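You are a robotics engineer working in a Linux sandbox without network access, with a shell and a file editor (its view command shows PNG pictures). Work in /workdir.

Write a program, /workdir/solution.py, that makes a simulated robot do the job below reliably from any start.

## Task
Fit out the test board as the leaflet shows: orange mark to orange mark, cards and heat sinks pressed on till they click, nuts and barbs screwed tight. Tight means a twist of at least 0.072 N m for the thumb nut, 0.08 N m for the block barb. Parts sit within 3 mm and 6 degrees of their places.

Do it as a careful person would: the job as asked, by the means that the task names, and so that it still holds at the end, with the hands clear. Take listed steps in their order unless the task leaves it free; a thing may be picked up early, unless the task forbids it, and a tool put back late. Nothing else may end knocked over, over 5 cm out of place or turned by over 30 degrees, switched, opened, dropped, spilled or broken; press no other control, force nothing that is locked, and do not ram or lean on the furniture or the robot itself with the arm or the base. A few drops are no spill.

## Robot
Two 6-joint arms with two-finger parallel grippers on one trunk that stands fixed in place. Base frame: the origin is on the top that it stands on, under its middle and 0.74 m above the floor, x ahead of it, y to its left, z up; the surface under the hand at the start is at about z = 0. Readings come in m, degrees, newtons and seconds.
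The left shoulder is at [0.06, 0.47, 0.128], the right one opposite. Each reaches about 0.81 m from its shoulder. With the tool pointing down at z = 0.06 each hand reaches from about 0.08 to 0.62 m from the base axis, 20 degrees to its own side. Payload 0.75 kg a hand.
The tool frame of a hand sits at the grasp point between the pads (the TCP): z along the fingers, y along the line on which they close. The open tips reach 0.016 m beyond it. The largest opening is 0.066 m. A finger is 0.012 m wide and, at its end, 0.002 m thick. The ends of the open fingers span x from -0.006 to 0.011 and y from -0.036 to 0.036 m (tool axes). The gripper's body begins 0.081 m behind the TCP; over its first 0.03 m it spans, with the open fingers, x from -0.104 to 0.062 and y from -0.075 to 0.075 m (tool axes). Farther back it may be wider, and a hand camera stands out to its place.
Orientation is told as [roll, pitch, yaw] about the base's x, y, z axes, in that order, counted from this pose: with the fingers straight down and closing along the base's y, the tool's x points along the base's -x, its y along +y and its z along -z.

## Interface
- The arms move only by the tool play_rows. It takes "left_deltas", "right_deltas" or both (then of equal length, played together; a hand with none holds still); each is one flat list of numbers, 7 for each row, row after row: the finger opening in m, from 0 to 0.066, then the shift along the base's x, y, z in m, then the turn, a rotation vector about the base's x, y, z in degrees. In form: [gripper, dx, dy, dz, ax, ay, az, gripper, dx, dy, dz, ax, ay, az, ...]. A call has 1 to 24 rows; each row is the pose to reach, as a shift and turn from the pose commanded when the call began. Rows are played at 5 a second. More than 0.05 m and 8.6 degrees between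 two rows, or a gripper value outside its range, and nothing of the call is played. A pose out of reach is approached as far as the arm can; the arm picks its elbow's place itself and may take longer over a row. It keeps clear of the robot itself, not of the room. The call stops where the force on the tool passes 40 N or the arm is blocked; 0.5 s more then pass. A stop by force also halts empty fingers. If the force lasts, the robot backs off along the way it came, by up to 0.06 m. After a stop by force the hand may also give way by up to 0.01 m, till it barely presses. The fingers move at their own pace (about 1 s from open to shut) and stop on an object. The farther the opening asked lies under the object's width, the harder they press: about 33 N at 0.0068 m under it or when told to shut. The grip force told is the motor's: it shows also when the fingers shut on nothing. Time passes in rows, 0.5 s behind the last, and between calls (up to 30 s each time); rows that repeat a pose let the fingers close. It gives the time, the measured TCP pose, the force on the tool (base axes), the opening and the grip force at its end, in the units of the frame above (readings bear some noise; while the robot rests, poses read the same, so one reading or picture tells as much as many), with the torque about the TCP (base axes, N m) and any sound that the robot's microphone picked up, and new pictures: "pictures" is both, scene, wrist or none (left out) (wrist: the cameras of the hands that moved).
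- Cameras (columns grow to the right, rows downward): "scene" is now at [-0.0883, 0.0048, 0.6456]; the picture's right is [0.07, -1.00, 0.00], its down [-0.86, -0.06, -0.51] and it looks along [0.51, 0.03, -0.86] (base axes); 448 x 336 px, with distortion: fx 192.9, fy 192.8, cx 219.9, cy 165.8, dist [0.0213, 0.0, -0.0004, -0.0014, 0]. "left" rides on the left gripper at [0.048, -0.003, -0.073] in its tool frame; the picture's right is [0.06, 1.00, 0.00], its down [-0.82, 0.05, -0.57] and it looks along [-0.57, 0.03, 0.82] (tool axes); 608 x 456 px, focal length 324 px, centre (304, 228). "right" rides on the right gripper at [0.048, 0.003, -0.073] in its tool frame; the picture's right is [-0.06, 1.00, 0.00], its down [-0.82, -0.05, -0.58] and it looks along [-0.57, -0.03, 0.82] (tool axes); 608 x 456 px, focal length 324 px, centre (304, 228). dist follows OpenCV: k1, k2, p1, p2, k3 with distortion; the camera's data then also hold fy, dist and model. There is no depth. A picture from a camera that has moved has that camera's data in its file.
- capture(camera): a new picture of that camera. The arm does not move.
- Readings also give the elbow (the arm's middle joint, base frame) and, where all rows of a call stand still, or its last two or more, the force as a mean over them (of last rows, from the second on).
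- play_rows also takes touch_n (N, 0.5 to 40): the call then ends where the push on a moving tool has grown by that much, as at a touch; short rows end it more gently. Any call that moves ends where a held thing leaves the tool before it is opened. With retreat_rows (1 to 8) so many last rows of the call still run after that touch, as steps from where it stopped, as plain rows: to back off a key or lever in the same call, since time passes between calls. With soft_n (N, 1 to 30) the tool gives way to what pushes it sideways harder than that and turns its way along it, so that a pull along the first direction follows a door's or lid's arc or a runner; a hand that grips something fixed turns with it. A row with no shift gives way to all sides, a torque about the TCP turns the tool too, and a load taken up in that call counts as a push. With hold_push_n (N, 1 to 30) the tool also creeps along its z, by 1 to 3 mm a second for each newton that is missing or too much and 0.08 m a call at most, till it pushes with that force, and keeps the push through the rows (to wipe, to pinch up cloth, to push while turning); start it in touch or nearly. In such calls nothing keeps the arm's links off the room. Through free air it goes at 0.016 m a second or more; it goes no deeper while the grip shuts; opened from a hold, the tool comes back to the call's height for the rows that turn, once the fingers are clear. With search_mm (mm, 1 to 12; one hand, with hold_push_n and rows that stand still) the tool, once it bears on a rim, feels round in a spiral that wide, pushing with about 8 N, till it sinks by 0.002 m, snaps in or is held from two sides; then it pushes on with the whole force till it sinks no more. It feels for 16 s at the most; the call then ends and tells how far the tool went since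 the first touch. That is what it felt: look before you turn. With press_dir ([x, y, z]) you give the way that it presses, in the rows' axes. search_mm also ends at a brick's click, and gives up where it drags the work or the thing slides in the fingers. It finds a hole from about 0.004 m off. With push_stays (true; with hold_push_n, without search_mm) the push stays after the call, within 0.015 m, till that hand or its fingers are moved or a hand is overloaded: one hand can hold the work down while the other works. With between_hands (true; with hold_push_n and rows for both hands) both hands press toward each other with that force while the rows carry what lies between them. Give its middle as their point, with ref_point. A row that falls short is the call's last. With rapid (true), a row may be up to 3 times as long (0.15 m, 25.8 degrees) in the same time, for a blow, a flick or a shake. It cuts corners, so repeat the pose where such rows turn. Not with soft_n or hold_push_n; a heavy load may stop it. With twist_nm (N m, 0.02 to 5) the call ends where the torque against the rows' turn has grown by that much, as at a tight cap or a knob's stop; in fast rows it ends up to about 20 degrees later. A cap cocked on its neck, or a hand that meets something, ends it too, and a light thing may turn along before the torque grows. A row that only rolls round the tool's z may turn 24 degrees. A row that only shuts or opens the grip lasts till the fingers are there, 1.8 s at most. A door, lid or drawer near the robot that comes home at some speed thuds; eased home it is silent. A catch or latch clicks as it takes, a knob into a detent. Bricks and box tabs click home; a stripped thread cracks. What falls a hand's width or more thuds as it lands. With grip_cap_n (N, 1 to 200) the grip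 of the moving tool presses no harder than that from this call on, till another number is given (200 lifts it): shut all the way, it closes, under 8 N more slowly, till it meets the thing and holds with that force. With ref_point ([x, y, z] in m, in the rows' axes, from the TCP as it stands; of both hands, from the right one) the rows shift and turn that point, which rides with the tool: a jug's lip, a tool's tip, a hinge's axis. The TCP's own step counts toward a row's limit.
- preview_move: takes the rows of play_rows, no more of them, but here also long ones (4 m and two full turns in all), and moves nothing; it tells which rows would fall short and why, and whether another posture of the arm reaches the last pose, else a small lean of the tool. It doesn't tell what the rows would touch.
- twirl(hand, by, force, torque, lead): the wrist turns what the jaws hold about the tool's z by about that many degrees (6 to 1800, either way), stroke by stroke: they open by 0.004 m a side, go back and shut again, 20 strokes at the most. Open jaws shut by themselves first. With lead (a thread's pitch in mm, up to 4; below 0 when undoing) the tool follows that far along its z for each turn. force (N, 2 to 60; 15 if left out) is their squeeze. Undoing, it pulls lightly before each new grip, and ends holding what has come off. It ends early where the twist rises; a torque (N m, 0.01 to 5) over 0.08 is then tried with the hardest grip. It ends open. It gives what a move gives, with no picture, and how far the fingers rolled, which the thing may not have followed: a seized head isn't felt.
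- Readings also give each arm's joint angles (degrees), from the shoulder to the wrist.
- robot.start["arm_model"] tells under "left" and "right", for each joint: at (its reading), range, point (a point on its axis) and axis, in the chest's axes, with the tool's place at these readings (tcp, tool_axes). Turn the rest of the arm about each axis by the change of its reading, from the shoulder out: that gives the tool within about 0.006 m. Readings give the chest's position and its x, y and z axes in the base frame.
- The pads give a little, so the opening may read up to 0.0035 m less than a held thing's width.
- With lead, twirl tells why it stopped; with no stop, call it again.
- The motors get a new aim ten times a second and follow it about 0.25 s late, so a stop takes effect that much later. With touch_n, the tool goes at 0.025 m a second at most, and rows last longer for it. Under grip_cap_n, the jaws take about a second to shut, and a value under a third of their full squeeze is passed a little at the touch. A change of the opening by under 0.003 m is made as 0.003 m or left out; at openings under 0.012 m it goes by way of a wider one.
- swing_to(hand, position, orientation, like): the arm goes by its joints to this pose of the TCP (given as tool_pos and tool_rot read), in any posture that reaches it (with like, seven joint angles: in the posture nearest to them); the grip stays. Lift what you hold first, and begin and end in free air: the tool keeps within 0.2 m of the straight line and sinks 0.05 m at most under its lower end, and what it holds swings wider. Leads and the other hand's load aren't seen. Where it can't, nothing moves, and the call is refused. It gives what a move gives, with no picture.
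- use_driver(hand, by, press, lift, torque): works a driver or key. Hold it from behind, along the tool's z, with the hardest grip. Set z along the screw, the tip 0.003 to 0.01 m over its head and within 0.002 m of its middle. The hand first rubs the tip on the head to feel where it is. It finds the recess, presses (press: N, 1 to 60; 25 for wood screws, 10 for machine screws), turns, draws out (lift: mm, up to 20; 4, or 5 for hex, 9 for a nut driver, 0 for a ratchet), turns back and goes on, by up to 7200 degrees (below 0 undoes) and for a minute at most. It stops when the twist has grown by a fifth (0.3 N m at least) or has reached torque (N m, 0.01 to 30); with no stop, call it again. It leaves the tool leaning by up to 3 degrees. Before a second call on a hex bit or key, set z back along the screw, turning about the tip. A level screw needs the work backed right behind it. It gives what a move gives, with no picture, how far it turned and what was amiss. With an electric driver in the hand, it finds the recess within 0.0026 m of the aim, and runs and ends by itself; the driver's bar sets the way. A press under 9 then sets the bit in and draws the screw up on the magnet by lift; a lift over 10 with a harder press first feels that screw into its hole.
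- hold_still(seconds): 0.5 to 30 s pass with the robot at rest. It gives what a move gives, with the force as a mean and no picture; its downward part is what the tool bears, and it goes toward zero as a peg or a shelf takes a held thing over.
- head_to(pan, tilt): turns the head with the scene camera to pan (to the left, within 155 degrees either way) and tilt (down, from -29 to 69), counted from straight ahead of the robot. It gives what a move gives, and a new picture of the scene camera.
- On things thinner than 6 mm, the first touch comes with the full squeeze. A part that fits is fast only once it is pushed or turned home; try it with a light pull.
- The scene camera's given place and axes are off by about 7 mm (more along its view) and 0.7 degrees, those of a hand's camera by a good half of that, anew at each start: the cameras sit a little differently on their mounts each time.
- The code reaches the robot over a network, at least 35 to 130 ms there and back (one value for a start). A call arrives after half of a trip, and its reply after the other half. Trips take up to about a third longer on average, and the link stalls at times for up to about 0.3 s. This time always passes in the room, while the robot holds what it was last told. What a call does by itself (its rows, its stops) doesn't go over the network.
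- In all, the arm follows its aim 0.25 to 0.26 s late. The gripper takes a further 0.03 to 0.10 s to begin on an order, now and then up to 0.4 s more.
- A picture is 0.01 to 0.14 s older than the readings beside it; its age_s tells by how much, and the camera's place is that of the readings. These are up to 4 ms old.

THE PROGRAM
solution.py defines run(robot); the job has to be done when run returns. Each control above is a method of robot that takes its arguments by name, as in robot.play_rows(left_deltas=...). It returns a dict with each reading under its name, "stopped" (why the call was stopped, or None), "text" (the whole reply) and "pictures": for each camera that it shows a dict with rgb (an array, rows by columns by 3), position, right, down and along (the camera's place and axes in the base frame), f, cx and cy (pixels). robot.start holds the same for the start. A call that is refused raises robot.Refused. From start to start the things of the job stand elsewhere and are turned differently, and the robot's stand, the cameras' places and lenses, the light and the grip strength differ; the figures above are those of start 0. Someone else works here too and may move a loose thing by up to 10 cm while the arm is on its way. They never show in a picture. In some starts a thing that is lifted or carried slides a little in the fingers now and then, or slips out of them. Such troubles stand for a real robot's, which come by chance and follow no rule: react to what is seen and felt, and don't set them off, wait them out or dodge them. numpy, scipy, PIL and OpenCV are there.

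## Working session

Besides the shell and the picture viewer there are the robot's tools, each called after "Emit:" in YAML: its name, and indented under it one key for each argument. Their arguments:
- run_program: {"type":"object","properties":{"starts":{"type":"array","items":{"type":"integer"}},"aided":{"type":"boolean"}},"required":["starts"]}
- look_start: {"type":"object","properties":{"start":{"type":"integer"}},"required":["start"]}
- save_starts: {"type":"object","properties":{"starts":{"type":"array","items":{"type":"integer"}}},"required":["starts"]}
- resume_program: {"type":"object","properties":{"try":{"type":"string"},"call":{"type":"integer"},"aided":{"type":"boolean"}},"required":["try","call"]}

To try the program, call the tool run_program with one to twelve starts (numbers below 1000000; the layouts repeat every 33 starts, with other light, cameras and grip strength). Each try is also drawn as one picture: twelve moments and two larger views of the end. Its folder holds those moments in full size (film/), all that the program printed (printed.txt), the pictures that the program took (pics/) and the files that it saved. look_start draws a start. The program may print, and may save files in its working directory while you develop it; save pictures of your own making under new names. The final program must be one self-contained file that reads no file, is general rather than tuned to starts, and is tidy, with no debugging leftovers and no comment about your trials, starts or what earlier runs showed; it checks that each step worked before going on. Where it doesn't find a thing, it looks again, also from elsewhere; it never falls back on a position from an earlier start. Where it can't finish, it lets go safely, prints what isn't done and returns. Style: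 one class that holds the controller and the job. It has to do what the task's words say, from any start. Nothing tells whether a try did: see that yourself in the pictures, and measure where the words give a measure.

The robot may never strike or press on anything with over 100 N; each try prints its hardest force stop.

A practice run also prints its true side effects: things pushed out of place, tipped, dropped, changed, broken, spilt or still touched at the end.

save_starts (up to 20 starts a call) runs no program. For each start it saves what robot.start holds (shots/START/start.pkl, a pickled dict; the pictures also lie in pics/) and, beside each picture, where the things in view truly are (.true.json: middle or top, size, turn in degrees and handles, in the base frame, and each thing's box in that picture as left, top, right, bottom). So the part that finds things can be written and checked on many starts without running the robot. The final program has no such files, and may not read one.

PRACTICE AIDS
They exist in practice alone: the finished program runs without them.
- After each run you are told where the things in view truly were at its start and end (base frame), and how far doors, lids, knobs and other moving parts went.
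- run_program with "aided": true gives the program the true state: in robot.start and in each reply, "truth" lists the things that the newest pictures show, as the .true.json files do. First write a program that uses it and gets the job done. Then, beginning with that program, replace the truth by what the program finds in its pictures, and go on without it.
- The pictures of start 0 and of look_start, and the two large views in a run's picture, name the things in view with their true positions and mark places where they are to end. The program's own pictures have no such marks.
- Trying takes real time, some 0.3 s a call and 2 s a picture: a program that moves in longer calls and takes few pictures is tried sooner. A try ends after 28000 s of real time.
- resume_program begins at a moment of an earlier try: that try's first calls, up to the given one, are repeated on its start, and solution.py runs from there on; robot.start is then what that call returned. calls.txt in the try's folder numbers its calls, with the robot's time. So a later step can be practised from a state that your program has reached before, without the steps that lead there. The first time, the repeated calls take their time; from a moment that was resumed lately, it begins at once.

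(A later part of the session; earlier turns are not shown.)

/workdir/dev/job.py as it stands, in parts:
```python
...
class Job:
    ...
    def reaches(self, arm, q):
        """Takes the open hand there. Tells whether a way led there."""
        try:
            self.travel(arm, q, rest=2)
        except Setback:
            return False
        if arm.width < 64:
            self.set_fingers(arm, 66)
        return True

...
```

Emit:
run_program:
  starts: [20,23,5,8,2,6,11,14]
  aided: true

```text
start 20: the program ran to its end; ended at 1383 s after 917 calls; force stops 0; side effects: none; picture: runs/027_start20/film.png
truly, at the start (base frame, m): processor middle [0.244, -0.208, 0.013], turned 3.0 degrees; water block middle [0.495, -0.258, 0.014], turned -91.0 degrees; mounting spring middle [0.078, 0.034, 0.009], turned 64.0 degrees; mounting spring middle [0.292, -0.222, 0.013], turned -61.0 degrees; mounting spring middle [0.164, -0.286, 0.009], turned -177.0 degrees; mounting spring middle [0.454, -0.142, 0.009], turned 28.0 degrees; narrow heat sink middle [0.221, 0.44, 0.007], turned 67.0 degrees; long heat sink middle [0.096, 0.309, 0.007], turned 11.0 degrees; square heat sink middle [0.313, 0.433, 0.008], turned 51.0 degrees; thumb nut middle [0.166, -0.009, 0.008], turned -46.0 degrees; thumb nut middle [0.082, -0.163, 0.008], turned 91.0 degrees; thumb nut middle [0.317, -0.137, 0.008], turned 93.0 degrees; thumb nut middle [0.201, -0.138, 0.008], turned 78.0 degrees; block barb middle [0.086, -0.071, 0.01], turned 167.0 degrees; block barb middle [0.404, -0.17, 0.01], turned 64.0 degrees; memory stick middle [0.295, 0.308, 0.022], turned -90.0 degrees
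truly, at the end (base frame, m): water block middle [0.303, 0.026, 0.036], turned -90.0 degrees; mounting spring middle [0.078, 0.034, 0.009], turned 64.0 degrees; mounting spring middle [0.292, -0.222, 0.013], turned -61.0 degrees; mounting spring middle [0.138, -0.359, 0.009], turned -177.0 degrees; mounting spring middle [0.422, -0.25, 0.009], turned -22.0 degrees; narrow heat sink middle [0.235, 0.025, 0.027], turned -90.0 degrees; long heat sink middle [0.096, 0.309, 0.007], turned 11.0 degrees; square heat sink middle [0.395, -0.023, 0.024], turned 90.0 degrees; thumb nut middle [0.166, -0.009, 0.008], turned -46.0 degrees; thumb nut middle [0.082, -0.163, 0.008], turned 91.0 degrees; thumb nut middle [0.317, -0.137, 0.008], turned 93.0 degrees; thumb nut middle [0.201, -0.138, 0.008], turned 78.0 degrees; block barb middle [0.086, -0.071, 0.01], turned 167.0 degrees; block barb middle [0.525, -0.327, 0.01], turned -160.0 degrees; memory stick middle [0.295, 0.308, 0.022], turned -90.0 degrees; memory stick middle [0.295, 0.276, 0.022], turned -90.0 degrees

start 23: the program ran to its end; ended at 2385 s after 1587 calls; force stops 2, the hardest at 56 N; side effects: none; picture: runs/027_start23/film.png
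truly, at the start (base frame, m): processor middle [0.289, -0.031, 0.01], turned -2.0 degrees; water block middle [0.485, -0.074, 0.014], turned -4.0 degrees; mounting spring middle [0.491, 0.17, 0.009], turned -31.0 degrees; narrow heat sink middle [0.134, 0.584, 0.007], turned -52.0 degrees; long heat sink middle [0.347, 0.582, 0.007], turned 34.0 degrees; square heat sink middle [0.137, 0.274, 0.008], turned 78.0 degrees; thumb nut middle [0.338, 0.068, 0.008], turned 128.0 degrees; thumb nut middle [0.158, 0.093, 0.008], turned -120.0 degrees; thumb nut middle [0.447, 0.016, 0.008], turned -101.0 degrees; block barb middle [0.404, -0.039, 0.01], turned -13.0 degrees; block barb middle [0.155, 0.018, 0.01], turned 20.0 degrees; memory stick middle [0.295, 0.508, 0.022], turned -90.0 degrees; memory stick middle [0.295, 0.476, 0.022], turned -90.0 degrees; memory stick middle [0.295, 0.444, 0.022], turned 90.0 degrees; memory stick middle [0.295, 0.412, 0.022], turned -90.0 degrees; graphics card middle [0.548, 0.528, 0.008], turned -126.0 degrees
truly, at the end (base frame, m): water block middle [0.303, 0.224, 0.036], turned -90.0 degrees; mounting spring middle [0.259, 0.185, 0.038], turned 177.0 degrees; mounting spring middle [0.347, 0.185, 0.038], turned -95.0 degrees; mounting spring middle [0.347, 0.265, 0.038], turned -112.0 degrees; mounting spring middle [0.259, 0.264, 0.038], turned -28.0 degrees; narrow heat sink middle [0.134, 0.584, 0.007], turned -52.0 degrees; long heat sink middle [0.395, 0.27, 0.023], turned -90.0 degrees; square heat sink middle [0.395, 0.177, 0.024], turned -90.0 degrees; thumb nut middle [0.259, 0.185, 0.055], turned 121.0 degrees; thumb nut middle [0.347, 0.265, 0.055], turned -81.0 degrees; thumb nut middle [0.259, 0.265,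 0.055], turned 77.0 degrees; thumb nut middle [0.347, 0.185, 0.055], turned 63.0 degrees; block barb middle [0.303, 0.202, 0.06], turned -44.0 degrees; block barb middle [0.303, 0.246, 0.06], turned 127.0 degrees; memory stick middle [0.303, 0.327, 0.036], turned -90.0 degrees; memory stick middle [0.303, 0.147, 0.035], turned -90.0 degrees

start 5: the program ran to its end; ended at 2266 s after 1523 calls; force stops 0; side effects: none; picture: runs/027_start5/film.png
truly, at the start (base frame, m): processor middle [0.303, -0.239, 0.01], turned -19.0 degrees; water block middle [0.531, -0.348, 0.014], turned 150.0 degrees; mounting spring middle [0.303, -0.372, 0.013], turned -177.0 degrees; mounting spring middle [0.164, -0.292, 0.009], turned -139.0 degrees; narrow heat sink middle [0.084, 0.248, 0.007], turned -48.0 degrees; long heat sink middle [0.075, 0.126, 0.007], turned -60.0 degrees; square heat sink middle [0.51, 0.285, 0.008], turned -3.0 degrees; thumb nut middle [0.474, 0.138, 0.008], turned 17.0 degrees; thumb nut middle [0.354, -0.236, 0.012], turned 1.0 degrees; thumb nut middle [0.17, -0.215, 0.008], turned 121.0 degrees; thumb nut middle [0.076, -0.296, 0.008], turned 57.0 degrees; block barb middle [0.451, -0.235, 0.01], turned 4.0 degrees; block barb middle [0.116, -0.191, 0.01], turned 78.0 degrees; memory stick middle [0.295, 0.258, 0.022], turned -90.0 degrees; memory stick middle [0.295, 0.226, 0.022], turned -90.0 degrees; memory stick middle [0.295, 0.194, 0.022], turned 90.0 degrees
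truly, at the end (base frame, m): water block middle [0.303, -0.025, 0.036], turned -90.0 degrees; mounting spring middle [0.347, -0.064, 0.038], turned -141.0 degrees; narrow heat sink middle [0.084, 0.248, 0.007], turned -48.0 degrees; long heat sink middle [0.075, 0.126, 0.007], turned -60.0 degrees; square heat sink middle [0.395, -0.073, 0.024], turned -90.0 degrees; thumb nut middle [0.259, 0.015, 0.055], turned 74.0 degrees; thumb nut middle [0.347, 0.015, 0.055], turned 60.0 degrees; thumb nut middle [0.259, -0.065, 0.055], turned -24.0 degrees; thumb nut middle [0.347, -0.065, 0.055], turned -8.0 degrees; block barb middle [0.303, -0.047, 0.06], turned -33.0 degrees; block barb middle [0.303, -0.003, 0.06], turned 96.0 degrees; memory stick middle [0.303, 0.077, 0.036], turned -90.0 degrees; memory stick middle [0.303, 0.053, 0.035], turned -90.0 degrees; memory stick middle [0.303, -0.103, 0.035], turned -90.0 degrees; memory stick middle [0.303, -0.127, 0.035], turned -90.0 degrees; graphics card middle [0.429, -0.015, 0.049], turned -90.0 degrees

start 8: the program ran to its end; ended at 798 s after 587 calls; force stops 0; side effects: none; picture: runs/027_start8/film.png
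truly, at the start (base frame, m): processor middle [0.194, -0.166, 0.015], turned 7.0 degrees; water block middle [0.472, -0.218, 0.014], turned 105.0 degrees; mounting spring middle [0.428, 0.018, 0.009], turned -64.0 degrees; mounting spring middle [0.413, -0.074, 0.009], turned -28.0 degrees; narrow heat sink middle [0.099, 0.143, 0.007], turned -33.0 degrees; long heat sink middle [0.351, 0.531, 0.007], turned 28.0 degrees; square heat sink middle [0.467, 0.354, 0.008], turned 167.0 degrees; thumb nut middle [0.359, -0.09, 0.008], turned 128.0 degrees; thumb nut middle [0.076, -0.063, 0.008], turned 24.0 degrees; thumb nut middle [0.298, -0.087, 0.008], turned 87.0 degrees; thumb nut middle [0.296, -0.227, 0.012], turned 118.0 degrees; block barb middle [0.095, -0.142, 0.01], turned -62.0 degrees; block barb middle [0.071, 0.062, 0.01], turned 1.0 degrees; memory stick middle [0.245, 0.358, 0.022], turned -90.0 degrees; memory stick middle [0.245, 0.326, 0.022], turned -90.0 degrees; memory stick middle [0.245, 0.294, 0.022], turned 90.0 degrees
truly, at the end (base frame, m): processor middle [0.253, 0.075, 0.02], turned -90.0 degrees; water block middle [0.253, 0.075, 0.036], turned 90.0 degrees; mounting spring middle [0.161, -0.003, 0.014], turned -46.0 degrees; narrow heat sink middle [0.099, 0.143, 0.007], turned -33.0 degrees; long heat sink middle [0.345, 0.12, 0.023], turned -90.0 degrees; square heat sink middle [0.345, 0.027, 0.024], turned 90.0 degrees; thumb nut middle [0.076, -0.063, 0.008], turned 24.0 degrees; thumb nut middle [0.296, -0.227, 0.012], turned 118.0 degrees; block barb middle [0.095, -0.142, 0.01], turned -62.0 degrees; memory stick middle [0.245, 0.358, 0.022], turned -90.0 degrees; memory stick middle [0.245, 0.326, 0.022], turned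 -90.0 degrees; memory stick middle [0.245, 0.294, 0.022], turned 90.0 degrees; memory stick middle [0.245, 0.262, 0.022], turned -90.0 degrees; graphics card middle [0.377, 0.335, 0.036], turned -90.0 degrees; gold bent tube middle [0.273, -0.491, 0.041], turned -27.0 degrees; blue bent tube middle [0.28, -0.54, 0.029], turned -90.0 degrees

start 2: the program ran to its end; ended at 2388 s after 1529 calls; force stops 0; side effects: none; picture: runs/027_start2/film.png
truly, at the start (base frame, m): processor middle [0.274, -0.123, 0.013], turned -5.0 degrees; water block middle [0.489, -0.163, 0.014], turned -174.0 degrees; mounting spring middle [0.39, -0.092, 0.009], turned -159.0 degrees; mounting spring middle [0.494, -0.006, 0.009], turned -179.0 degrees; narrow heat sink middle [0.123, 0.197, 0.007], turned -39.0 degrees; long heat sink middle [0.421, 0.568, 0.007], turned 4.0 degrees; square heat sink middle [0.06, 0.333, 0.008], turned -31.0 degrees; thumb nut middle [0.266, -0.199, 0.012], turned -7.0 degrees; thumb nut middle [0.478, 0.171, 0.008], turned -171.0 degrees; thumb nut middle [0.152, -0.018, 0.008], turned 137.0 degrees; thumb nut middle [0.198, -0.285, 0.008], turned 100.0 degrees; block barb middle [0.164, 0.029, 0.01], turned -4.0 degrees; block barb middle [0.47, -0.063, 0.01], turned -35.0 degrees; memory stick middle [0.295, 0.408, 0.022], turned -90.0 degrees; memory stick middle [0.295, 0.376, 0.022], turned -90.0 degrees; memory stick middle [0.295, 0.344, 0.022], turned 90.0 degrees
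truly, at the end (base frame, m): water block middle [0.303, 0.124, 0.036], turned -90.0 degrees; mounting spring middle [0.347, 0.165, 0.038], turned -176.0 degrees; mounting spring middle [0.259, 0.165, 0.038], turned 173.0 degrees; narrow heat sink middle [0.235, 0.125, 0.027], turned -90.0 degrees; long heat sink middle [0.395, 0.17, 0.023], turned -90.0 degrees; square heat sink middle [0.06, 0.333, 0.008], turned -31.0 degrees; thumb nut middle [0.259, 0.085, 0.055], turned 8.0 degrees; thumb nut middle [0.259, 0.165, 0.055], turned 146.0 degrees; thumb nut middle [0.347, 0.165, 0.055], turned -93.0 degrees; thumb nut middle [0.347, 0.085, 0.055], turned -73.0 degrees; block barb middle [0.303, 0.102, 0.06], turned -119.0 degrees; block barb middle [0.303, 0.146, 0.06], turned -132.0 degrees; memory stick middle [0.303, 0.023, 0.035], turned -90.0 degrees; memory stick middle [0.303, 0.228, 0.035], turned -90.0 degrees; memory stick middle [0.303, 0.203, 0.035], turned -90.0 degrees; memory stick middle [0.303, 0.047, 0.035], turned -90.0 degrees

start 6: the program ran to its end; ended at 1374 s after 907 calls; force stops 1, the hardest at 51 N; side effects: block nut is still touched; picture: runs/027_start6/film.png
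truly, at the start (base frame, m): processor middle [0.297, -0.196, 0.01], turned 21.0 degrees; water block middle [0.491, -0.27, 0.014], turned -70.0 degrees; mounting spring middle [0.195, -0.14, 0.009], turned 122.0 degrees; mounting spring middle [0.163, -0.267, 0.009], turned 11.0 degrees; mounting spring middle [0.166, -0.053, 0.009], turned -50.0 degrees; mounting spring middle [0.203, -0.311, 0.009], turned -85.0 degrees; narrow heat sink middle [0.106, 0.108, 0.007], turned 174.0 degrees; long heat sink middle [0.296, 0.443, 0.007], turned 3.0 degrees; square heat sink middle [0.539, 0.319, 0.008], turned -149.0 degrees; thumb nut middle [0.355, -0.128, 0.008], turned -173.0 degrees; thumb nut middle [0.473, 0.066, 0.008], turned -74.0 degrees; thumb nut middle [0.12, -0.04, 0.008], turned -128.0 degrees; thumb nut middle [0.183, -0.232, 0.008], turned 47.0 degrees; block barb middle [0.419, -0.155, 0.01], turned -162.0 degrees; block barb middle [0.365, -0.194, 0.01], turned -71.0 degrees; memory stick middle [0.295, 0.308, 0.022], turned -90.0 degrees
truly, at the end (base frame, m): water block middle [0.303, 0.025, 0.036], turned -90.0 degrees; mounting spring middle [0.259, 0.066, 0.039], turned -105.0 degrees; mounting spring middle [0.347, 0.065, 0.039], turned -81.0 degrees; mounting spring middle [0.347, -0.014, 0.038], turned -41.0 degrees; narrow heat sink middle [0.235, 0.025, 0.027], turned -90.0 degrees; long heat sink middle [0.395, 0.07, 0.023], turned -90.0 degrees; square heat sink middle [0.395, -0.023, 0.024], turned 90.0 degrees; thumb nut middle [0.355, -0.128, 0.008], turned -173.0 degrees; thumb nut middle [0.473, 0.066, 0.008], turned -74.0 degrees; thumb nut middle [0.12, -0.04, 0.008], turned -128.0 degrees; thumb nut middle [0.347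, -0.015, 0.055], turned -155.0 degrees; block barb middle [0.419, -0.155, 0.01], turned -162.0 degrees; block barb middle [0.365, -0.194, 0.01], turned -71.0 degrees; memory stick middle [0.295, 0.308, 0.022], turned -90.0 degrees; memory stick middle [0.295, 0.276, 0.022], turned -90.0 degrees; memory stick middle [0.295, 0.244, 0.022], turned 90.0 degrees

start 11: the program ran to its end; ended at 1274 s after 850 calls; force stops 0; side effects: none; picture: runs/027_start11/film.png
truly, at the start (base frame, m): processor middle [0.259, -0.206, 0.013], turned 28.0 degrees; water block middle [0.422, -0.192, 0.014], turned 84.0 degrees; narrow heat sink middle [0.094, 0.26, 0.007], turned 45.0 degrees; long heat sink middle [0.252, 0.416, 0.007], turned -129.0 degrees; square heat sink middle [0.475, 0.453, 0.008], turned 3.0 degrees; thumb nut middle [0.395, -0.275, 0.008], turned 116.0 degrees; thumb nut middle [0.255, -0.263, 0.012], turned -1.0 degrees; thumb nut middle [0.335, -0.234, 0.012], turned 27.0 degrees; block barb middle [0.483, -0.327, 0.01], turned 154.0 degrees; block barb middle [0.37, -0.119, 0.012], turned -52.0 degrees; memory stick middle [0.295, 0.308, 0.022], turned -90.0 degrees; memory stick middle [0.295, 0.276, 0.022], turned -90.0 degrees; memory stick middle [0.295, 0.244, 0.022], turned 90.0 degrees; memory stick middle [0.295, 0.212, 0.022], turned -90.0 degrees; graphics card middle [0.499, 0.244, 0.008], turned 68.0 degrees; leaflet middle [0.634, 0.044, 0.133], turned -91.0 degrees
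truly, at the end (base frame, m): water block middle [0.303, 0.025, 0.036], turned 90.0 degrees; narrow heat sink middle [0.235, 0.025, 0.027], turned -90.0 degrees; long heat sink middle [0.395, 0.07, 0.023], turned -90.0 degrees; square heat sink middle [0.395, -0.023, 0.024], turned -90.0 degrees; block barb middle [0.483, -0.327, 0.01], turned 154.0 degrees; block barb middle [0.37, -0.119, 0.012], turned -52.0 degrees; memory stick middle [0.295, 0.308, 0.022], turned -90.0 degrees; memory stick middle [0.295, 0.276, 0.022], turned -90.0 degrees; memory stick middle [0.295, 0.244, 0.022], turned 90.0 degrees; memory stick middle [0.295, 0.212, 0.022], turned -90.0 degrees; graphics card middle [0.499, 0.244, 0.008], turned 68.0 degrees; gold bent tube middle [0.323, -0.541, 0.041], turned -27.0 degrees; green bent tube middle [0.331, -0.493, 0.04], turned -18.0 degrees; blue bent tube middle [0.33, -0.59, 0.029], turned -90.0 degrees; silver bent tube middle [0.332, -0.446, 0.052], turned 34.0 degrees; leaflet middle [0.634, 0.044, 0.133], turned -91.0 degrees

start 14: the program ran to its end; ended at 2384 s after 1633 calls; force stops 0; side effects: none; picture: runs/027_start14/film.png
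truly, at the start (base frame, m): processor middle [0.322, -0.175, 0.011], turned -6.0 degrees; water block middle [0.425, -0.262, 0.014], turned 109.0 degrees; mounting spring middle [0.067, -0.04, 0.009], turned -90.0 degrees; mounting spring middle [0.057, -0.116, 0.009], turned -55.0 degrees; mounting spring middle [0.48, -0.128, 0.009], turned -31.0 degrees; narrow heat sink middle [0.144, 0.284, 0.007], turned -166.0 degrees; long heat sink middle [0.527, 0.44, 0.007], turned -132.0 degrees; square heat sink middle [0.353, 0.469, 0.008], turned 99.0 degrees; thumb nut middle [0.127, -0.114, 0.008], turned 22.0 degrees; thumb nut middle [0.043, -0.214, 0.008], turned -180.0 degrees; thumb nut middle [0.329, -0.119, 0.008], turned 169.0 degrees; thumb nut middle [0.294, -0.268, 0.012], turned -147.0 degrees; block barb middle [0.405, -0.139, 0.01], turned 156.0 degrees; block barb middle [0.177, -0.327, 0.01], turned 54.0 degrees; memory stick middle [0.295, 0.308, 0.022], turned -90.0 degrees; memory stick middle [0.295, 0.276, 0.022], turned -90.0 degrees
truly, at the end (base frame, m): water block middle [0.304, 0.025, 0.036], turned 90.0 degrees; mounting spring middle [0.259, 0.065, 0.038], turned -116.0 degrees; mounting spring middle [0.347, 0.064, 0.038], turned 70.0 degrees; mounting spring middle [0.347, -0.014, 0.038], turned -102.0 degrees; mounting spring middle [0.258, -0.015, 0.038], turned -140.0 degrees; narrow heat sink middle [0.235, 0.025, 0.027], turned 90.0 degrees; long heat sink middle [0.395, 0.07, 0.023], turned -90.0 degrees; square heat sink middle [0.395, -0.023, 0.024], turned -90.0 degrees; thumb nut middle [0.347, 0.065, 0.055], turned 170.0 degrees; thumb nut middle [0.259, 0.065, 0.055], turned 8.0 degrees; thumb nut middle [0.259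, -0.015, 0.055], turned -118.0 degrees; thumb nut middle [0.347, -0.015, 0.055], turned -102.0 degrees; block barb middle [0.304, 0.003, 0.06], turned 55.0 degrees; block barb middle [0.304, 0.047, 0.06], turned -82.0 degrees; memory stick middle [0.303, 0.103, 0.035], turned -90.0 degrees; memory stick middle [0.303, -0.053, 0.035], turned -90.0 degrees
```

```bash
cd /workdir; pkill -f 'sleep 60'; tail -3 /tmp/mon.txt; sort -k4 -n /tmp/mon.txt | tail -1; for d in runs/027_*; do echo "#### $d"; grep -E '^=====|GAVE UP|Setback|LEFT|Error|missing' $d/out.txt | awk '{printf "%s; ", $0} END{print ""}' | sed 's/===== //g; s/Setback: /!/g; s/mounting //g; s/ heat sink/ hs/g; s/thumb //g' | cut -c1-2300; tail -1 $d/out.txt; done
```

```text
16:58:10 Mem: 3984 396 2627 13 1224 3588 1.06 0.38 0.26 2/132 9118
16:59:10 Mem: 3984 431 2115 13 1704 3552 1.86 0.72 0.39 3/130 9163
Terminated                 sleep 60
15:59:09 Mem: 3984 2796 867 13 563 1187 3.48 1.12 0.44 9/159 8632
#### runs/027_start11
missing [('nut', 1), ('block barb', 2)] t None; processor t 273.4; long hs t 324.4; square hs t 375.6; narrow hs t 427.8; !the fingers do not get around the narrow hs.; !the fingers do not get around the narrow hs.; water block t 542.7; spring t 586.0; !the spring has shifted in the fingers.; !the spring has shifted in the fingers.; spring t 667.9; spring t 709.4; spring t 749.7; nut t 819.6;     if s.limit and (s.t>s.limit or s.t-s.t_add>s.patience): raise TimeoutError('guard'); TimeoutError: guard; 
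saved state.pkl 850 calls 1859 s real 189.9 s cpu, t 1273.8
#### runs/027_start14
missing [] t None; processor t 172.5; !no grasp gets the graphics card fitted.; !no grasp gets the graphics card fitted.; !no grasp gets the graphics card fitted.; long hs t 287.8; square hs t 338.6; narrow hs t 389.0; !no grasp gets the narrow hs fitted.; !no grasp gets the narrow hs fitted.; !no grasp gets the narrow hs fitted.; !no grasp gets the narrow hs fitted.; !no grasp gets the narrow hs fitted.; !no grasp gets the narrow hs fitted.; !no grasp gets the narrow hs fitted.; water block t 692.7; spring t 738.1; spring t 810.2; spring t 852.4; spring t 899.2; nut t 973.6; nut t 1123.7; nut t 1303.8; nut t 1498.2; block barb t 1687.5; block barb t 1826.6; !the block barb is not where it was.; memory stick t 2021.6; memory stick t 2080.7; memory stick t 2140.9; memory stick t 2194.4; graphics card t 2247.8; !no grasp gets the graphics card fitted.; !no grasp gets the graphics card fitted.; !no grasp gets the graphics card fitted.; !no grasp gets the graphics card fitted.; !no grasp gets the graphics card fitted.; !no grasp gets the graphics card fitted.; !no grasp gets the graphics card fitted.; !no grasp gets the graphics card fitted.; !no grasp gets the graphics card fitted.; !no grasp gets the graphics card fitted.; !no grasp gets the graphics card fitted.; !no grasp gets the graphics card fitted.; !no grasp gets the graphics card fitted.; !no grasp gets the graphics card fitted.; !no grasp gets the graphics card fitted.; !no grasp gets the graphics card fitted.; GAVE UP the graphics card does not get fitted; LEFT [('graphics card', 1)]; 
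saved state.pkl 1633 calls 3621 s real 188.9 s cpu, t 2384.4
#### runs/027_start2
missing [] t None; processor t 193.7; long hs t 254.6; square hs t 307.6; !no grasp gets the square hs fitted.; !no grasp gets the square hs fitted.; !no grasp gets the square hs fitted.; !no grasp gets the square hs fitted.; !no grasp gets the square hs fitted.; !no grasp gets the square hs fitted.; !no grasp gets the square hs fitted.; !no grasp gets the square hs fitted.; !no grasp gets the square hs fitted.; !no grasp gets the square hs fitted.; !no grasp gets the square hs fitted.; !no grasp gets the square hs fitted.; !no grasp gets the square hs fitted.; !no grasp gets the square hs fitted.; !no grasp gets the square hs fitted.; !no grasp gets the square hs fitted.; GAVE UP the square hs does not get fitted; narrow hs t 423.4; water block t 537.3; spring t 590.7; spring t 639.4; spring t 687.7; spring t 727.8; nut t 772.9; nut t 930.2; nut t 1157.5; nut t 1368.5; block barb t 1601.9; !the block barb is not where it was.; block barb t 1858.6; memory stick t 2026.3; memory stick t 2093.8; memory stick t 2154.4; memory stick t 2210.6; graphics card t 2269.2; LEFT [('square hs', 1)]; 
saved state.pkl 1529 calls 3566 s real 124.0 s cpu, t 2388.2
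#### runs/027_start20
missing [('spring', 1)] t None; processor t 260.8; !no grasp gets the graphics card fitted.; !no grasp gets the graphics card fitted.; !no grasp gets the graphics card fitted.; !stopped in row 5 (right hand): the held thing left the tool; the commanded pose is now the measured one.; !the processor is not where it was.; !the nut is not where it was.; long hs t 526.7; !no grasp gets the long hs fitted.; !no grasp gets the long hs fitted.; !no grasp gets the long hs fitted.; !no grasp gets the long hs fitted.; !no grasp gets the long hs fitted.; !no grasp gets the long hs fitted.; !no grasp gets the long hs fitted.; !no grasp gets the long hs fitted.; !no grasp gets the long hs fitted.; !no grasp gets the long hs fitted.; !no grasp gets the long hs fitted.; !no grasp gets the long hs fitted.; !no grasp gets the long hs fitted.; !no grasp gets the long hs fitted.; !no grasp gets the long hs fitted.; !no grasp gets the long hs fitted.; GAVE UP the long hs does not get fitted; square hs t 646.5; narrow hs t 699.2; water block t 884.6; spring t 932.4; !no grasp gets the spring fitted.; !no grasp gets the spring fitted.; !no grasp gets the spring fitted.; !no grasp gets the spring fitted.; !no grasp gets the spring fitted.; !no grasp gets the spring fitted.; !no grasp gets the spring fitted.; !no grasp gets the spring fitted.; !no grasp gets the spring fitted.; !the spring is not where it was.; !the spring is not where it was.;     if s.limit and (s.t>s.limit or s.t-s.t_add>s.patience): raise TimeoutError('guard'); TimeoutError: guard; 
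saved state.pkl 917 calls 1976 s real 235.8 s cpu, t 1383.0
#### runs/027_start23
missing [] t None; processor t 163.3; !stopped in row 6 (left hand): the held thing left the tool; the commanded pose is now the measured one.; !the fingers missed the processor.; long hs t 290.1; square hs t 339.4; narrow hs t 388.0; !no grasp gets the narrow hs fitted.; !no grasp gets the narrow hs fitted.; !no grasp gets the narrow hs fitted.; !no grasp gets the narrow hs fitted.; !no grasp gets the narrow hs fitted.; !no grasp gets the narrow hs fitted.; !no grasp gets the narrow hs fitted.; !no grasp gets the narrow hs fitted.; !no grasp gets the narrow hs fitted.; !no grasp gets the narrow hs fitted.; !no grasp gets the narrow hs fitted.; !no grasp gets the narrow hs fitted.; !no grasp gets the narrow hs fitted.; !no grasp gets the narrow hs fitted.; !no grasp gets the narrow hs fitted.; !no grasp gets the narrow hs fitted.; GAVE UP the narrow hs does not get fitted; water block t 493.3; !stopped in row 8 (left hand): the held thing left the tool; the commanded pose is now the measured one.; !the water block is not where it was.; spring t 645.7; spring t 691.5; spring t 729.7; spring t 769.6; nut t 818.9; nut t 970.8; !stopped in row 8 (left hand): the held thing left the tool; the commanded pose is now the measured one.; !the nut is not where it was.; nut t 1230.8; nut t 1417.0; !no grasp gets the nut fitted.; block barb t 1746.0; block barb t 1891.1; memory stick t 2022.7; memory stick t 2084.5; memory stick t 2142.3; memory stick t 2205.8; graphics card t 2268.6; LEFT [('narrow hs', 1)]; 
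saved state.pkl 1587 calls 3622 s real 120.7 s cpu, t 2385.4
#### runs/027_start5
missing [] t None; processor t 176.8; long hs t 223.6; !no grasp gets the long hs fitted.; !no grasp gets the long hs fitted.; !no grasp gets the long hs fitted.; !no grasp gets the long hs fitted.; !no grasp gets the long hs fitted.; !no grasp gets the long hs fitted.; !no grasp gets the long hs fitted.; !no grasp gets the long hs fitted.; !no grasp gets the long hs fitted.; !no grasp gets the long hs fitted.; !no grasp gets the long hs fitted.; !no grasp gets the long hs fitted.; !no grasp gets the long hs fitted.; !no grasp gets the long hs fitted.; !no grasp gets the long hs fitted.; !no grasp gets the long hs fitted.; GAVE UP the long hs does not get fitted; square hs t 425.0; narrow hs t 473.5; !no grasp gets the narrow hs fitted.; !no grasp gets the narrow hs fitted.; !no grasp gets the narrow hs fitted.; !no grasp gets the narrow hs fitted.; !no grasp gets the narrow hs fitted.; !no grasp gets the narrow hs fitted.; !no grasp gets the narrow hs fitted.; !no grasp gets the narrow hs fitted.; !no grasp gets the narrow hs fitted.; !no grasp gets the narrow hs fitted.; !no grasp gets the narrow hs fitted.; !no grasp gets the narrow hs fitted.; !no grasp gets the narrow hs fitted.; !no grasp gets the narrow hs fitted.; !no grasp gets the narrow hs fitted.; !no grasp gets the narrow hs fitted.; GAVE UP the narrow hs does not get fitted; water block t 669.3; spring t 711.4; spring t 754.9; spring t 801.6; spring t 846.5; nut t 891.9; nut t 1063.2; nut t 1216.8; nut t 1371.3; block barb t 1549.0; block barb t 1675.0; memory stick t 1854.0; memory stick t 1918.9; memory stick t 1975.2; !no clear way for the left arm.; memory stick t 2073.3; graphics card t 2167.8; LEFT [('long hs', 1), ('narrow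 hs', 1)]; 
saved state.pkl 1523 calls 3429 s real 147.0 s cpu, t 2265.6
#### runs/027_start6
missing [('nut', 1), ('block barb', 1)] t None; processor t 225.3; long hs t 273.9; !stopped in row 4 (left hand): the force on the tool passed its limit at 51 N (the readings are from after the stop); the commanded pose is now the measured one.; square hs t 369.0; narrow hs t 421.4; !no grasp gets the narrow hs fitted.; water block t 707.8; spring t 752.4; spring t 796.4; spring t 838.0; spring t 886.0; nut t 923.3; !the nut does not go in.;     if s.limit and (s.t>s.limit or s.t-s.t_add>s.patience): raise TimeoutError('guard'); TimeoutError: guard; 
saved state.pkl 907 calls 2024 s real 117.8 s cpu, t 1373.5
#### runs/027_start8
missing [] t None; processor t 170.8; long hs t 232.7; square hs t 310.3; narrow hs t 390.2; !no grasp gets the narrow hs fitted.; !no grasp gets the narrow hs fitted.; !no grasp gets the narrow hs fitted.; !no grasp gets the narrow hs fitted.; !no grasp gets the narrow hs fitted.; !no grasp gets the narrow hs fitted.; !no grasp gets the narrow hs fitted.; !no grasp gets the narrow hs fitted.; !no grasp gets the narrow hs fitted.; !no grasp gets the narrow hs fitted.; !no grasp gets the narrow hs fitted.; !no grasp gets the narrow hs fitted.; !no grasp gets the narrow hs fitted.; !no grasp gets the narrow hs fitted.; !no grasp gets the narrow hs fitted.; GAVE UP the narrow hs does not get fitted; water block t 534.9; spring t 580.5; spring t 624.6; spring t 664.4; !no grasp gets the spring fitted.; !no grasp gets the spring fitted.; !no grasp gets the spring fitted.; !no grasp gets the spring fitted.; !no grasp gets the spring fitted.; !no grasp gets the spring fitted.; !no grasp gets the spring fitted.; !no grasp gets the spring fitted.; !no grasp gets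 the spring fitted.; !no grasp gets the spring fitted.; !no grasp gets the spring fitted.; !no grasp gets the spring fitted.; !no grasp gets the spring fitted.; !no grasp gets the spring fitted.; !no grasp gets the spring fitted.; !no grasp gets the spring fitted.; GAVE UP the spring does not get fitted; LEFT [('narrow hs', 1), ('spring', 2), ('nut', 4), ('block barb', 2), ('memory stick', 4), ('graphics card', 1)]; 
saved state.pkl 587 calls 1207 s real 92.0 s cpu, t 797.8
```

```bash
cd /workdir && cat src/75_plan.py src/80_handle.py
```

```text
    # -------------------------------------------------------------------------- choosing grasps

    def reach_costs(self, arm, tools, widths, part, rise):
        """What it costs to have the hand at each of the tool frames around the part; infinite where it can't.

        The hand must also get to stand back from there, and to rise by that much."""
        shape, tools = tools.shape[:-2], tools.reshape(-1, 4, 4)
        widths, q = np.broadcast_to(widths, shape).ravel(), joints_for(arm, tools)
        rows = np.flatnonzero(within_range(arm, q, 2 * DEG) & (carry(tools, PALM.corners)[..., 2].min(1) > 5))
        for away in (backed(tools, STAND_OFF), raised(tools, rise)):
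            rows = rows[within_range(arm, joints_for(arm, away[rows]), 1.5 * DEG)] if len(rows) else rows
        costs = np.full(len(q), np.inf)
        for width in np.unique(widths[rows]):
            own = rows[widths[rows] == width]
            for play, cost in ((PLAY[0], 0.6), (PLAY[1], 0.0)):
                own = own[self.is_free(arm, q[own], 0, min(width + play, 66), part, alone=True)]
                costs[own] = cost
        slack = np.abs(q[:, None] - JOINT_RANGE[arm.name]).min(1) / np.radians([15, 15, 25, 20, 15, 40])
        return (costs + 0.4 * (np.maximum(1 - slack, 0) ** 2).sum(1)).reshape(shape)

    def grasp_costs(self, part, poses, rise):
        """The costs of all grasps at each of the part's poses (arms x poses x grasps)."""
        kind = part.kind
        return kind.cost + np.array([self.reach_costs(arm, poses[:, None] @ kind.grasps, kind.width, part, rise)
                                     for arm in self.arms])

    def free_seats(self, kind):
        taken = [part.seat for part in self.parts if part.kind is kind]
        return [seat for seat in range(len(kind.seats)) if seat not in taken]

    def table_places(self, part, rests):
        """Poses in which the part can be put down on the bare table, half of them within reach of both arms."""
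        kind, heights = part.kind, self.heights(part)[0]
        room = cv2.distanceTransform(np.uint8(heights <= heights.min()), cv2.DIST_L2, 3)
        spots = np.c_[self.random.uniform(*TABLE, (20000, 2)), np.zeros(20000)]
        spots = spots[room.take(cell_of(spots)) > kind.radius + 12]
        shared = np.max([length(spots - arm.shoulder[:3, 3]) for arm in self.arms], 0)
        spots = np.vstack([spots[np.argsort(shared)[:960:12]], spots[length(spots) < 420][:80]])
        rests = rests[self.random.choice(len(rests), len(spots)) * (self.random.random(len(spots)) < 0.4)]
        poses = frame(spots) @ about(Z, self.random.uniform(0, 2 * np.pi, len(spots))) @ rests
        return raised(poses, -carry(poses, kind.model.corners)[..., 2:].min(1))

    def meeting_places(self, count):
        """Poses in the air between the arms at which one can hand a part to the other."""
        spots = carry(self.base, self.random.uniform((190, -70, 170), (400, 70, 330), (count, 3)))
        return frame(spots, Rotation.from_quat(self.random.normal(size=(count, 4))).as_matrix())

    def hands_agree(self, kind, first, width):
        """Which of a kind's grasps leave room for another hand that holds the part with the first."""
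        bodies = hand_bodies(first, width + PLAY[1])
        points = np.array([hand_points(width + PLAY[1])[0] for width in kind.width])
        places = points @ np.swapaxes(kind.grasps[:, :3, :3], 1, 2) + kind.grasps[:, None, :3, 3]
        return ~touching(places, 6 + 6 * (points[..., 2] < -40), bodies).any(1)

    def plan(self, part, thorough, aside=False):
        """What it costs to get the part fitted from each grasp of each arm, and from each stop on the way.

        thorough: with stops at all. aside: the part is to be put down on the table in any case."""
        kind = part.kind
        seats = (kind.seats[self.free_seats(kind), None] @ spins_of(kind)[:kind.folds or 1]).reshape(-1, 4, 4)
        final = np.where(kind.fits, self.grasp_costs(part, seats, kind.entry + 25).min(1), np.inf)
        plan = Record(held=final, table=np.zeros((0, 4, 4)), air=np.zeros((0, 4, 4)))
        if not (thorough or aside):
            return plan
        plan.table = self.table_places(part, kind.rests)
        on_table = self.grasp_costs(part, plan.table, LIFT)
        if kind.radius > 50:
            plan.air = self.meeting_places(900)
            in_air = self.grasp_costs(part, plan.air, 0)
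            clash = np.where([self.hands_agree(kind, *grasp) for grasp in zip(kind.grasps, kind.width)], 0, np.inf)
        for _ in range(3):
            plan.from_table = STOP_COST + (on_table + plan.held[:, None]).min((0, 2))
            held = (on_table + plan.from_table[:, None]).min(1)
            if len(plan.air):
                plan.from_air = STOP_COST + in_air + plan.held[:, None]
                onward = np.array([(plan.from_air[::-1] + row).min(2) for row in clash]).transpose(1, 2, 0)
                held = np.minimum(held, (in_air + onward).min(1))
            plan.held = np.minimum(final, held)
        if aside:
            plan.from_table, plan.air = np.minimum(plan.from_table, 20), plan.air[:0]
            plan.held = (on_table + plan.from_table[:, None]).min(1)
        return plan

    def choose_grasp(self, part, plan):
        """The cost, the arm and the number of the best grasp of a resting part."""
        costs = self.grasp_costs(part, part.pose[None], LIFT)[:, 0] + plan.held
        costs += self.random.uniform(0, 0.02 + 0.5 * part.failures, costs.shape)
        side, grasp = np.unravel_index(np.argmin(costs), costs.shape)
        return costs[side, grasp], self.arms[side], grasp

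    def best_grasp(self, part, aside):
        for thorough in (False, True):
            plan = self.plan(part, thorough, aside)
            cost, arm, grasp = self.choose_grasp(part, plan)
            if cost < STOP_COST or aside:
                break
        return cost, arm, grasp, plan

    # -------------------------------------------------------------------------- taking and putting down

    def opening_at(self, arm, tool, width, part):
        """How far the fingers can open around a part, with the tool there."""
        wide = min(width + PLAY[1], 66)
        roomy = self.is_free(arm, joints_for(arm, tool)[None], 0, wide, part, alone=True)[0]
        return wide if roomy else min(width + PLAY[0], 66)

    def holds(self, arm):
        return arm.load is not None and -4 < arm.width - arm.load.kind.width[arm.grasp] < 2.5

    def holder(self, part):
        return next((arm for arm in self.arms if arm.load is part), None)

    def held_pose(self, arm):
        return self.tool(arm) @ arm.grip

    def shut(self, arm, squeeze):
        self.set_fingers(arm, 0, grip_cap_n=squeeze)
        self.play(arm, [arm.q], touches=True)

    def take(self, arm, part, grasp):
        """Takes a part from where it rests, or from the other hand."""
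        kind, width, giver = part.kind, part.kind.width[grasp], self.other(arm)
        tool = part.pose @ kind.grasps[grasp]
        opening = self.opening_at(arm, tool, width, part)
        self.set_fingers(arm, opening, grip_cap_n=200)
        self.travel(arm, joints_for(arm, backed(tool, STAND_OFF)), rest=2)
        view = self.look(arm)
        doubt = doubt_along(view.pose[:3, 3] - part.seen[:3, 3], 0.25, 1, 30 / kind.radius)
        seen, _, share = fit_edges(self.sights_of(part, [view]), part.seen, doubt)
        self.note('stand-off', part, gap(seen, part.seen), share)
        if share < 0.5 * part.share:
            raise Setback(f'the {kind.name} is not where it was')
        tool = frame((seen[:3, 3] - part.seen[:3, 3]) * (1, 1, giver.load is part)) @ tool
        self.slide(arm, backed(tool, 0.8 * STAND_OFF), backed(tool, 4), speed=12, rest=2)
        self.slide(arm, tool, speed=4, rest=2)
        self.note('arrived', part, gap(tool, self.tool(arm)))
        if length(gap(tool, self.tool(arm))[:3]) > 5:
            raise Setback(f'the fingers do not get around the {kind.name}')
        self.settle(arm, tool, frame(TIP * Z), np.r_[1.1, 1.1, min(kind.half[2] / 5, 1), [2 * DEG] * 3], 6)
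        miss = gap(invert(self.tool(arm)) @ tool, UPRIGHT) * (1, 0, 1, 0, 1, 0)
        self.note('settled', part, gap(tool, self.tool(arm)))
        self.shut(arm, kind.squeeze)
        arm.load, arm.grasp, arm.grip, arm.share = part, grasp, nudged(UPRIGHT, miss) @ invert(kind.grasps[grasp]), 0
        self.note('closed', part, arm.width - width, arm.squeeze)
        if not self.holds(arm):
            arm.load = None
            self.set_fingers(arm, opening)
            raise Setback(f'the fingers missed the {kind.name}')
        if giver.load is part:
            self.let_go(giver)
        else:
            self.slide(arm, raised(self.tool(arm), LIFT), speed=8, rest=2)
        self.check_grip(arm)

    def call_witness(self, arm):
        """Has the other hand's camera look at the part that the arm holds from the side. Gives that arm if it got there."""
        other, kind, pose, now = self.other(arm), arm.load.kind, self.held_pose(arm), arm.q
        if other.load is not None or not kind.folds:
            return None
        q = self.camera_at(other, pose[:3, 3], 1.6, np.array([130, 210]) + 0.7 * kind.radius, 2000, 130)
        for arm.q in joints_for(arm, np.array([raised(self.tool(arm), height) for height in (-35, 0, 25)])):
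            q = q[within_range(other, q, 2 * DEG) & self.is_free(other, q, 4, 66)]
        arm.q, eyes = now, (true_tool(other, q) @ mount_frame(other))[:, :3, 3]
        hidden = sum(hidden_by(model, (invert(T) @ pose)[:3, 3], carry(invert(T), eyes)) for model, T in self.bodies(arm)[2:])
        rays, side = eyes - pose[:3, 3], pose[:3, np.argmin(kind.half)] if len(kind.homes) else self.tool(arm)[:3, 1]
        costs = hidden + length(rays) / 400 + 0.1 * np.abs(q - other.q).max(1) - np.abs(unit(rays) @ side)
        return next((other for goal in q[np.argsort(costs)[:4]] if self.reaches(other, goal)), None)

    def check_grip(self, arm, witness=None):
        """Finds where the part lies in the hand, from the hand's own picture and that of a witness."""
        own, beside = self.look(arm), witness and self.look(witness)
        if not self.holds(arm):
            raise Setback(f'the {arm.load.kind.name} has slipped out')
        grip, share = self.grip_in(arm, own, beside)
        self.note('grip', arm.load, gap(grip, arm.grip), share, gap(grip, invert(arm.load.kind.grasps[arm.grasp])), bool(beside))
        arm.grip, arm.share = grip, share

    def grip_in(self, arm, own, beside):
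        """The held part's frame in the tool's, and how well the pictures bear it out. It may have slid or swung."""
        kind, width, back = arm.load.kind, arm.load.kind.width[arm.grasp], invert(own.tool)
        views = [Record(rgb=view.rgb, f=view.f, centre=view.centre, pose=back @ view.pose,
                        blockers=[(model, back @ T) for model, T in view.blockers + self.furniture()[:1]])
                 for view in (own, beside) if view]
        views[0].blockers[:2] = hand_bodies(UPRIGHT, width)[:2]

        def score(poses, fine):
            edges, tints = likeness(kind.model, poses, views, fine)
            return edges + 0.5 * tints

        def fitted(start, doubt):
            grip, _, share = fit_edges([(kind.model, view, view.blockers) for view in views], start, doubt)
            return Record(grip=grip, share=share, value=share + score(grip[None], 1)[0])

        down, roll = -back[:3, 2] * (1, 0, 1), 18 * bool(beside and not kind.fits[arm.grasp])
        ray = views[0].pose[:3, 3] - arm.grip[:3, 3]
        loose = doubt_of(1.5, 3) if beside else doubt_along(ray, 0.1 if arm.share else 0.25, 0.7, (1, 2, 1))
        best = fitted(arm.grip, loose)
        if arm.share and not beside and length(gap(best.grip, arm.grip)[:3]) > 0.7:
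            best = fitted(arm.grip, doubt_along(down, 2, 0.2, (1, 2, 1)))
        if beside or not len(kind.homes):
            spread = np.r_[np.array([1, 0.3, 1]) * (2.5 if beside else 0.7), np.radians([1 + roll, 9, 1 + roll / 4])]
            draws, pads = self.random.normal(size=(4000 + 2000 * roll, 7)), frame((PAD_MIDDLE, 0, TIP - 5))
            steps = draws[:, :6] * spread + (1.5 + 3 * draws[:, 6:]) * np.r_[down, 0, 0, 0]
            poses = nudged(pads, steps) @ invert(pads) @ arm.grip
            poses = climb(score, poses[np.argsort(-score(poses, 0))[:10]], 0.3 * spread, self.random)[0]
            moved = max((fitted(pose, loose) for pose in poses[:5]), key=lambda fit: fit.value)
            self.note('  other', None, gap(moved.grip, best.grip), moved.value, best.value, moved.share, best.share)
            if moved.value > best.value + 0.04 and (beside or moved.share > 1.15 * best.share + 0.04):
                best = moved
        return best.grip, best.share

    def let_go(self, arm):
        """Opens the fingers and draws the hand back."""
        self.relax(arm)
        part, tool = arm.load, self.tool(arm)
        opening = self.opening_at(arm, tool, part.kind.width[arm.grasp], part)
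        part.pose, arm.load = self.held_pose(arm), None
        self.set_fingers(arm, opening)
        self.relax(arm)
        self.slide(arm, backed(tool, STAND_OFF), speed=10, rest=2)

    def put_down(self, arm, pose):
        part = arm.load
        self.travel(arm, joints_for(arm, raised(pose, LIFT) @ invert(arm.grip)), rest=2)
        self.check_grip(arm)
        tool = pose @ invert(arm.grip)
        self.slide(arm, raised(tool, 15), raised(tool, 4), speed=12, rest=2)
        self.slide(arm, raised(tool, -2.5), speed=3, rest=2, touches=True)
        self.note('put', part, gap(self.held_pose(arm), pose))
        self.let_go(arm)
        part.pose = pose

    def can_pass(self, arm, pose, grasp):
        """Whether the other hand can take the held part at that pose with that grasp, and this one draw back then."""
        part, taker, now, clear = arm.load, self.other(arm), arm.q, True
        given, taken = pose @ invert(arm.grip), pose @ part.kind.grasps[grasp]
        for arm.q in joints_for(arm, np.array([backed(given, STAND_OFF), given])):
            clear &= self.is_free(taker, joints_for(taker, np.array([taken, backed(taken, STAND_OFF)])), 0,
                                  part.kind.width[grasp] + PLAY[1], part).all()
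        arm.q = now
        return clear

    def hand_over(self, arm, places, costs):
        """Takes the part to the best meeting place (costs: places x the other hand's grasps) that suits both hands.

        The other hand takes it over there, unless it has shifted too far on the way."""
        part = arm.load
        for place, grasp in np.transpose(np.unravel_index(np.argsort(costs, None)[:200], costs.shape)):
            if np.isfinite(costs[place, grasp]) and self.can_pass(arm, places[place], grasp):
                self.travel(arm, joints_for(arm, places[place] @ invert(arm.grip)), rest=2)
                self.check_grip(arm, self.call_witness(arm))
                part.pose = part.seen = self.held_pose(arm)
                part.share = 0.4
                if self.can_pass(arm, part.pose, grasp):
                    self.take(self.other(arm), part, grasp)
                return
        raise Setback(f'the hands cannot pass the {part.kind.name}')

    def move_on(self, arm, plan, direct):
        """Takes the held part to its seat if direct and if the grip allows that, else to the best stop on the way."""
        part, kind, side = arm.load, arm.load.kind, int(arm is self.arms[1])
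        width, seats, to_tool = kind.width[arm.grasp], self.free_seats(kind), invert(arm.grip)
        poses = kind.seats[seats, None] @ spins_of(kind)
        costs = self.reach_costs(arm, raised(poses, 1) @ to_tool, width, part, kind.entry + 25)
        if kind.way == 'screw':
            costs += np.abs(joints_for(arm, poses @ to_tool)[..., 5] + 0.9 * STROKE)
        if direct and kind.fits[arm.grasp] and np.isfinite(costs).any():
            seat, spin = np.unravel_index(np.argmin(costs), costs.shape)
            return self.fit(arm, seats[seat], poses[seat, spin])
        plan = plan if len(plan.table) else self.plan(part, True)
        places = plan.table
        on_table = self.reach_costs(arm, places @ to_tool, width, part, LIFT) + np.minimum(plan.from_table, 20)
        if len(plan.air):
            in_air = self.reach_costs(arm, plan.air @ to_tool, width, part, 0)[:, None] + plan.from_air[1 - side]
            in_air[:, ~self.hands_agree(kind, to_tool, width)] = np.inf
            if in_air.min() < on_table.min():
                return self.hand_over(arm, plan.air, in_air)
        if not np.isfinite(on_table).any():
            places = raised(self.table_places(part, frame(axes=(DOWN @ arm.grip)[None, :3, :3])), 4)
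            on_table = self.reach_costs(arm, places @ to_tool, width, part, LIFT)
        if not np.isfinite(on_table).any():
            raise Setback(f'there is no place for the {kind.name}')
        return self.put_down(arm, places[np.argmin(on_table)])

    def pick_up(self, part, aside):
        """Takes a resting part in the way that gets it fitted best. Gives the plan for that, or None if there is no way."""
        kind, place = part.kind, part.pose[:3, 3]
        cost, arm, grasp, plan = self.best_grasp(part, aside)
        near = joints_for(arm, part.pose @ kind.grasps[grasp]) if np.isfinite(cost) else None
        if not self.examine(part, self.nearest_arms(place) if near is None else [arm, self.other(arm)], near):
            self.note('not found', part)
            self.parts, self.missed_at = [other for other in self.parts if other is not part], place
            raise Setback(f'the {kind.name} is not where it was')
        if part.kind is not kind:
            raise Setback(f'that is a {part.kind.name}, not a {kind.name}')
        cost, arm, grasp, plan = self.best_grasp(part, aside)
        self.note('examined', part, part.share, gap(part.seen, part.pose), cost, arm.name, grasp)
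        if not np.isfinite(cost):
            return None
        self.take(arm, part, grasp)
        return plan
```

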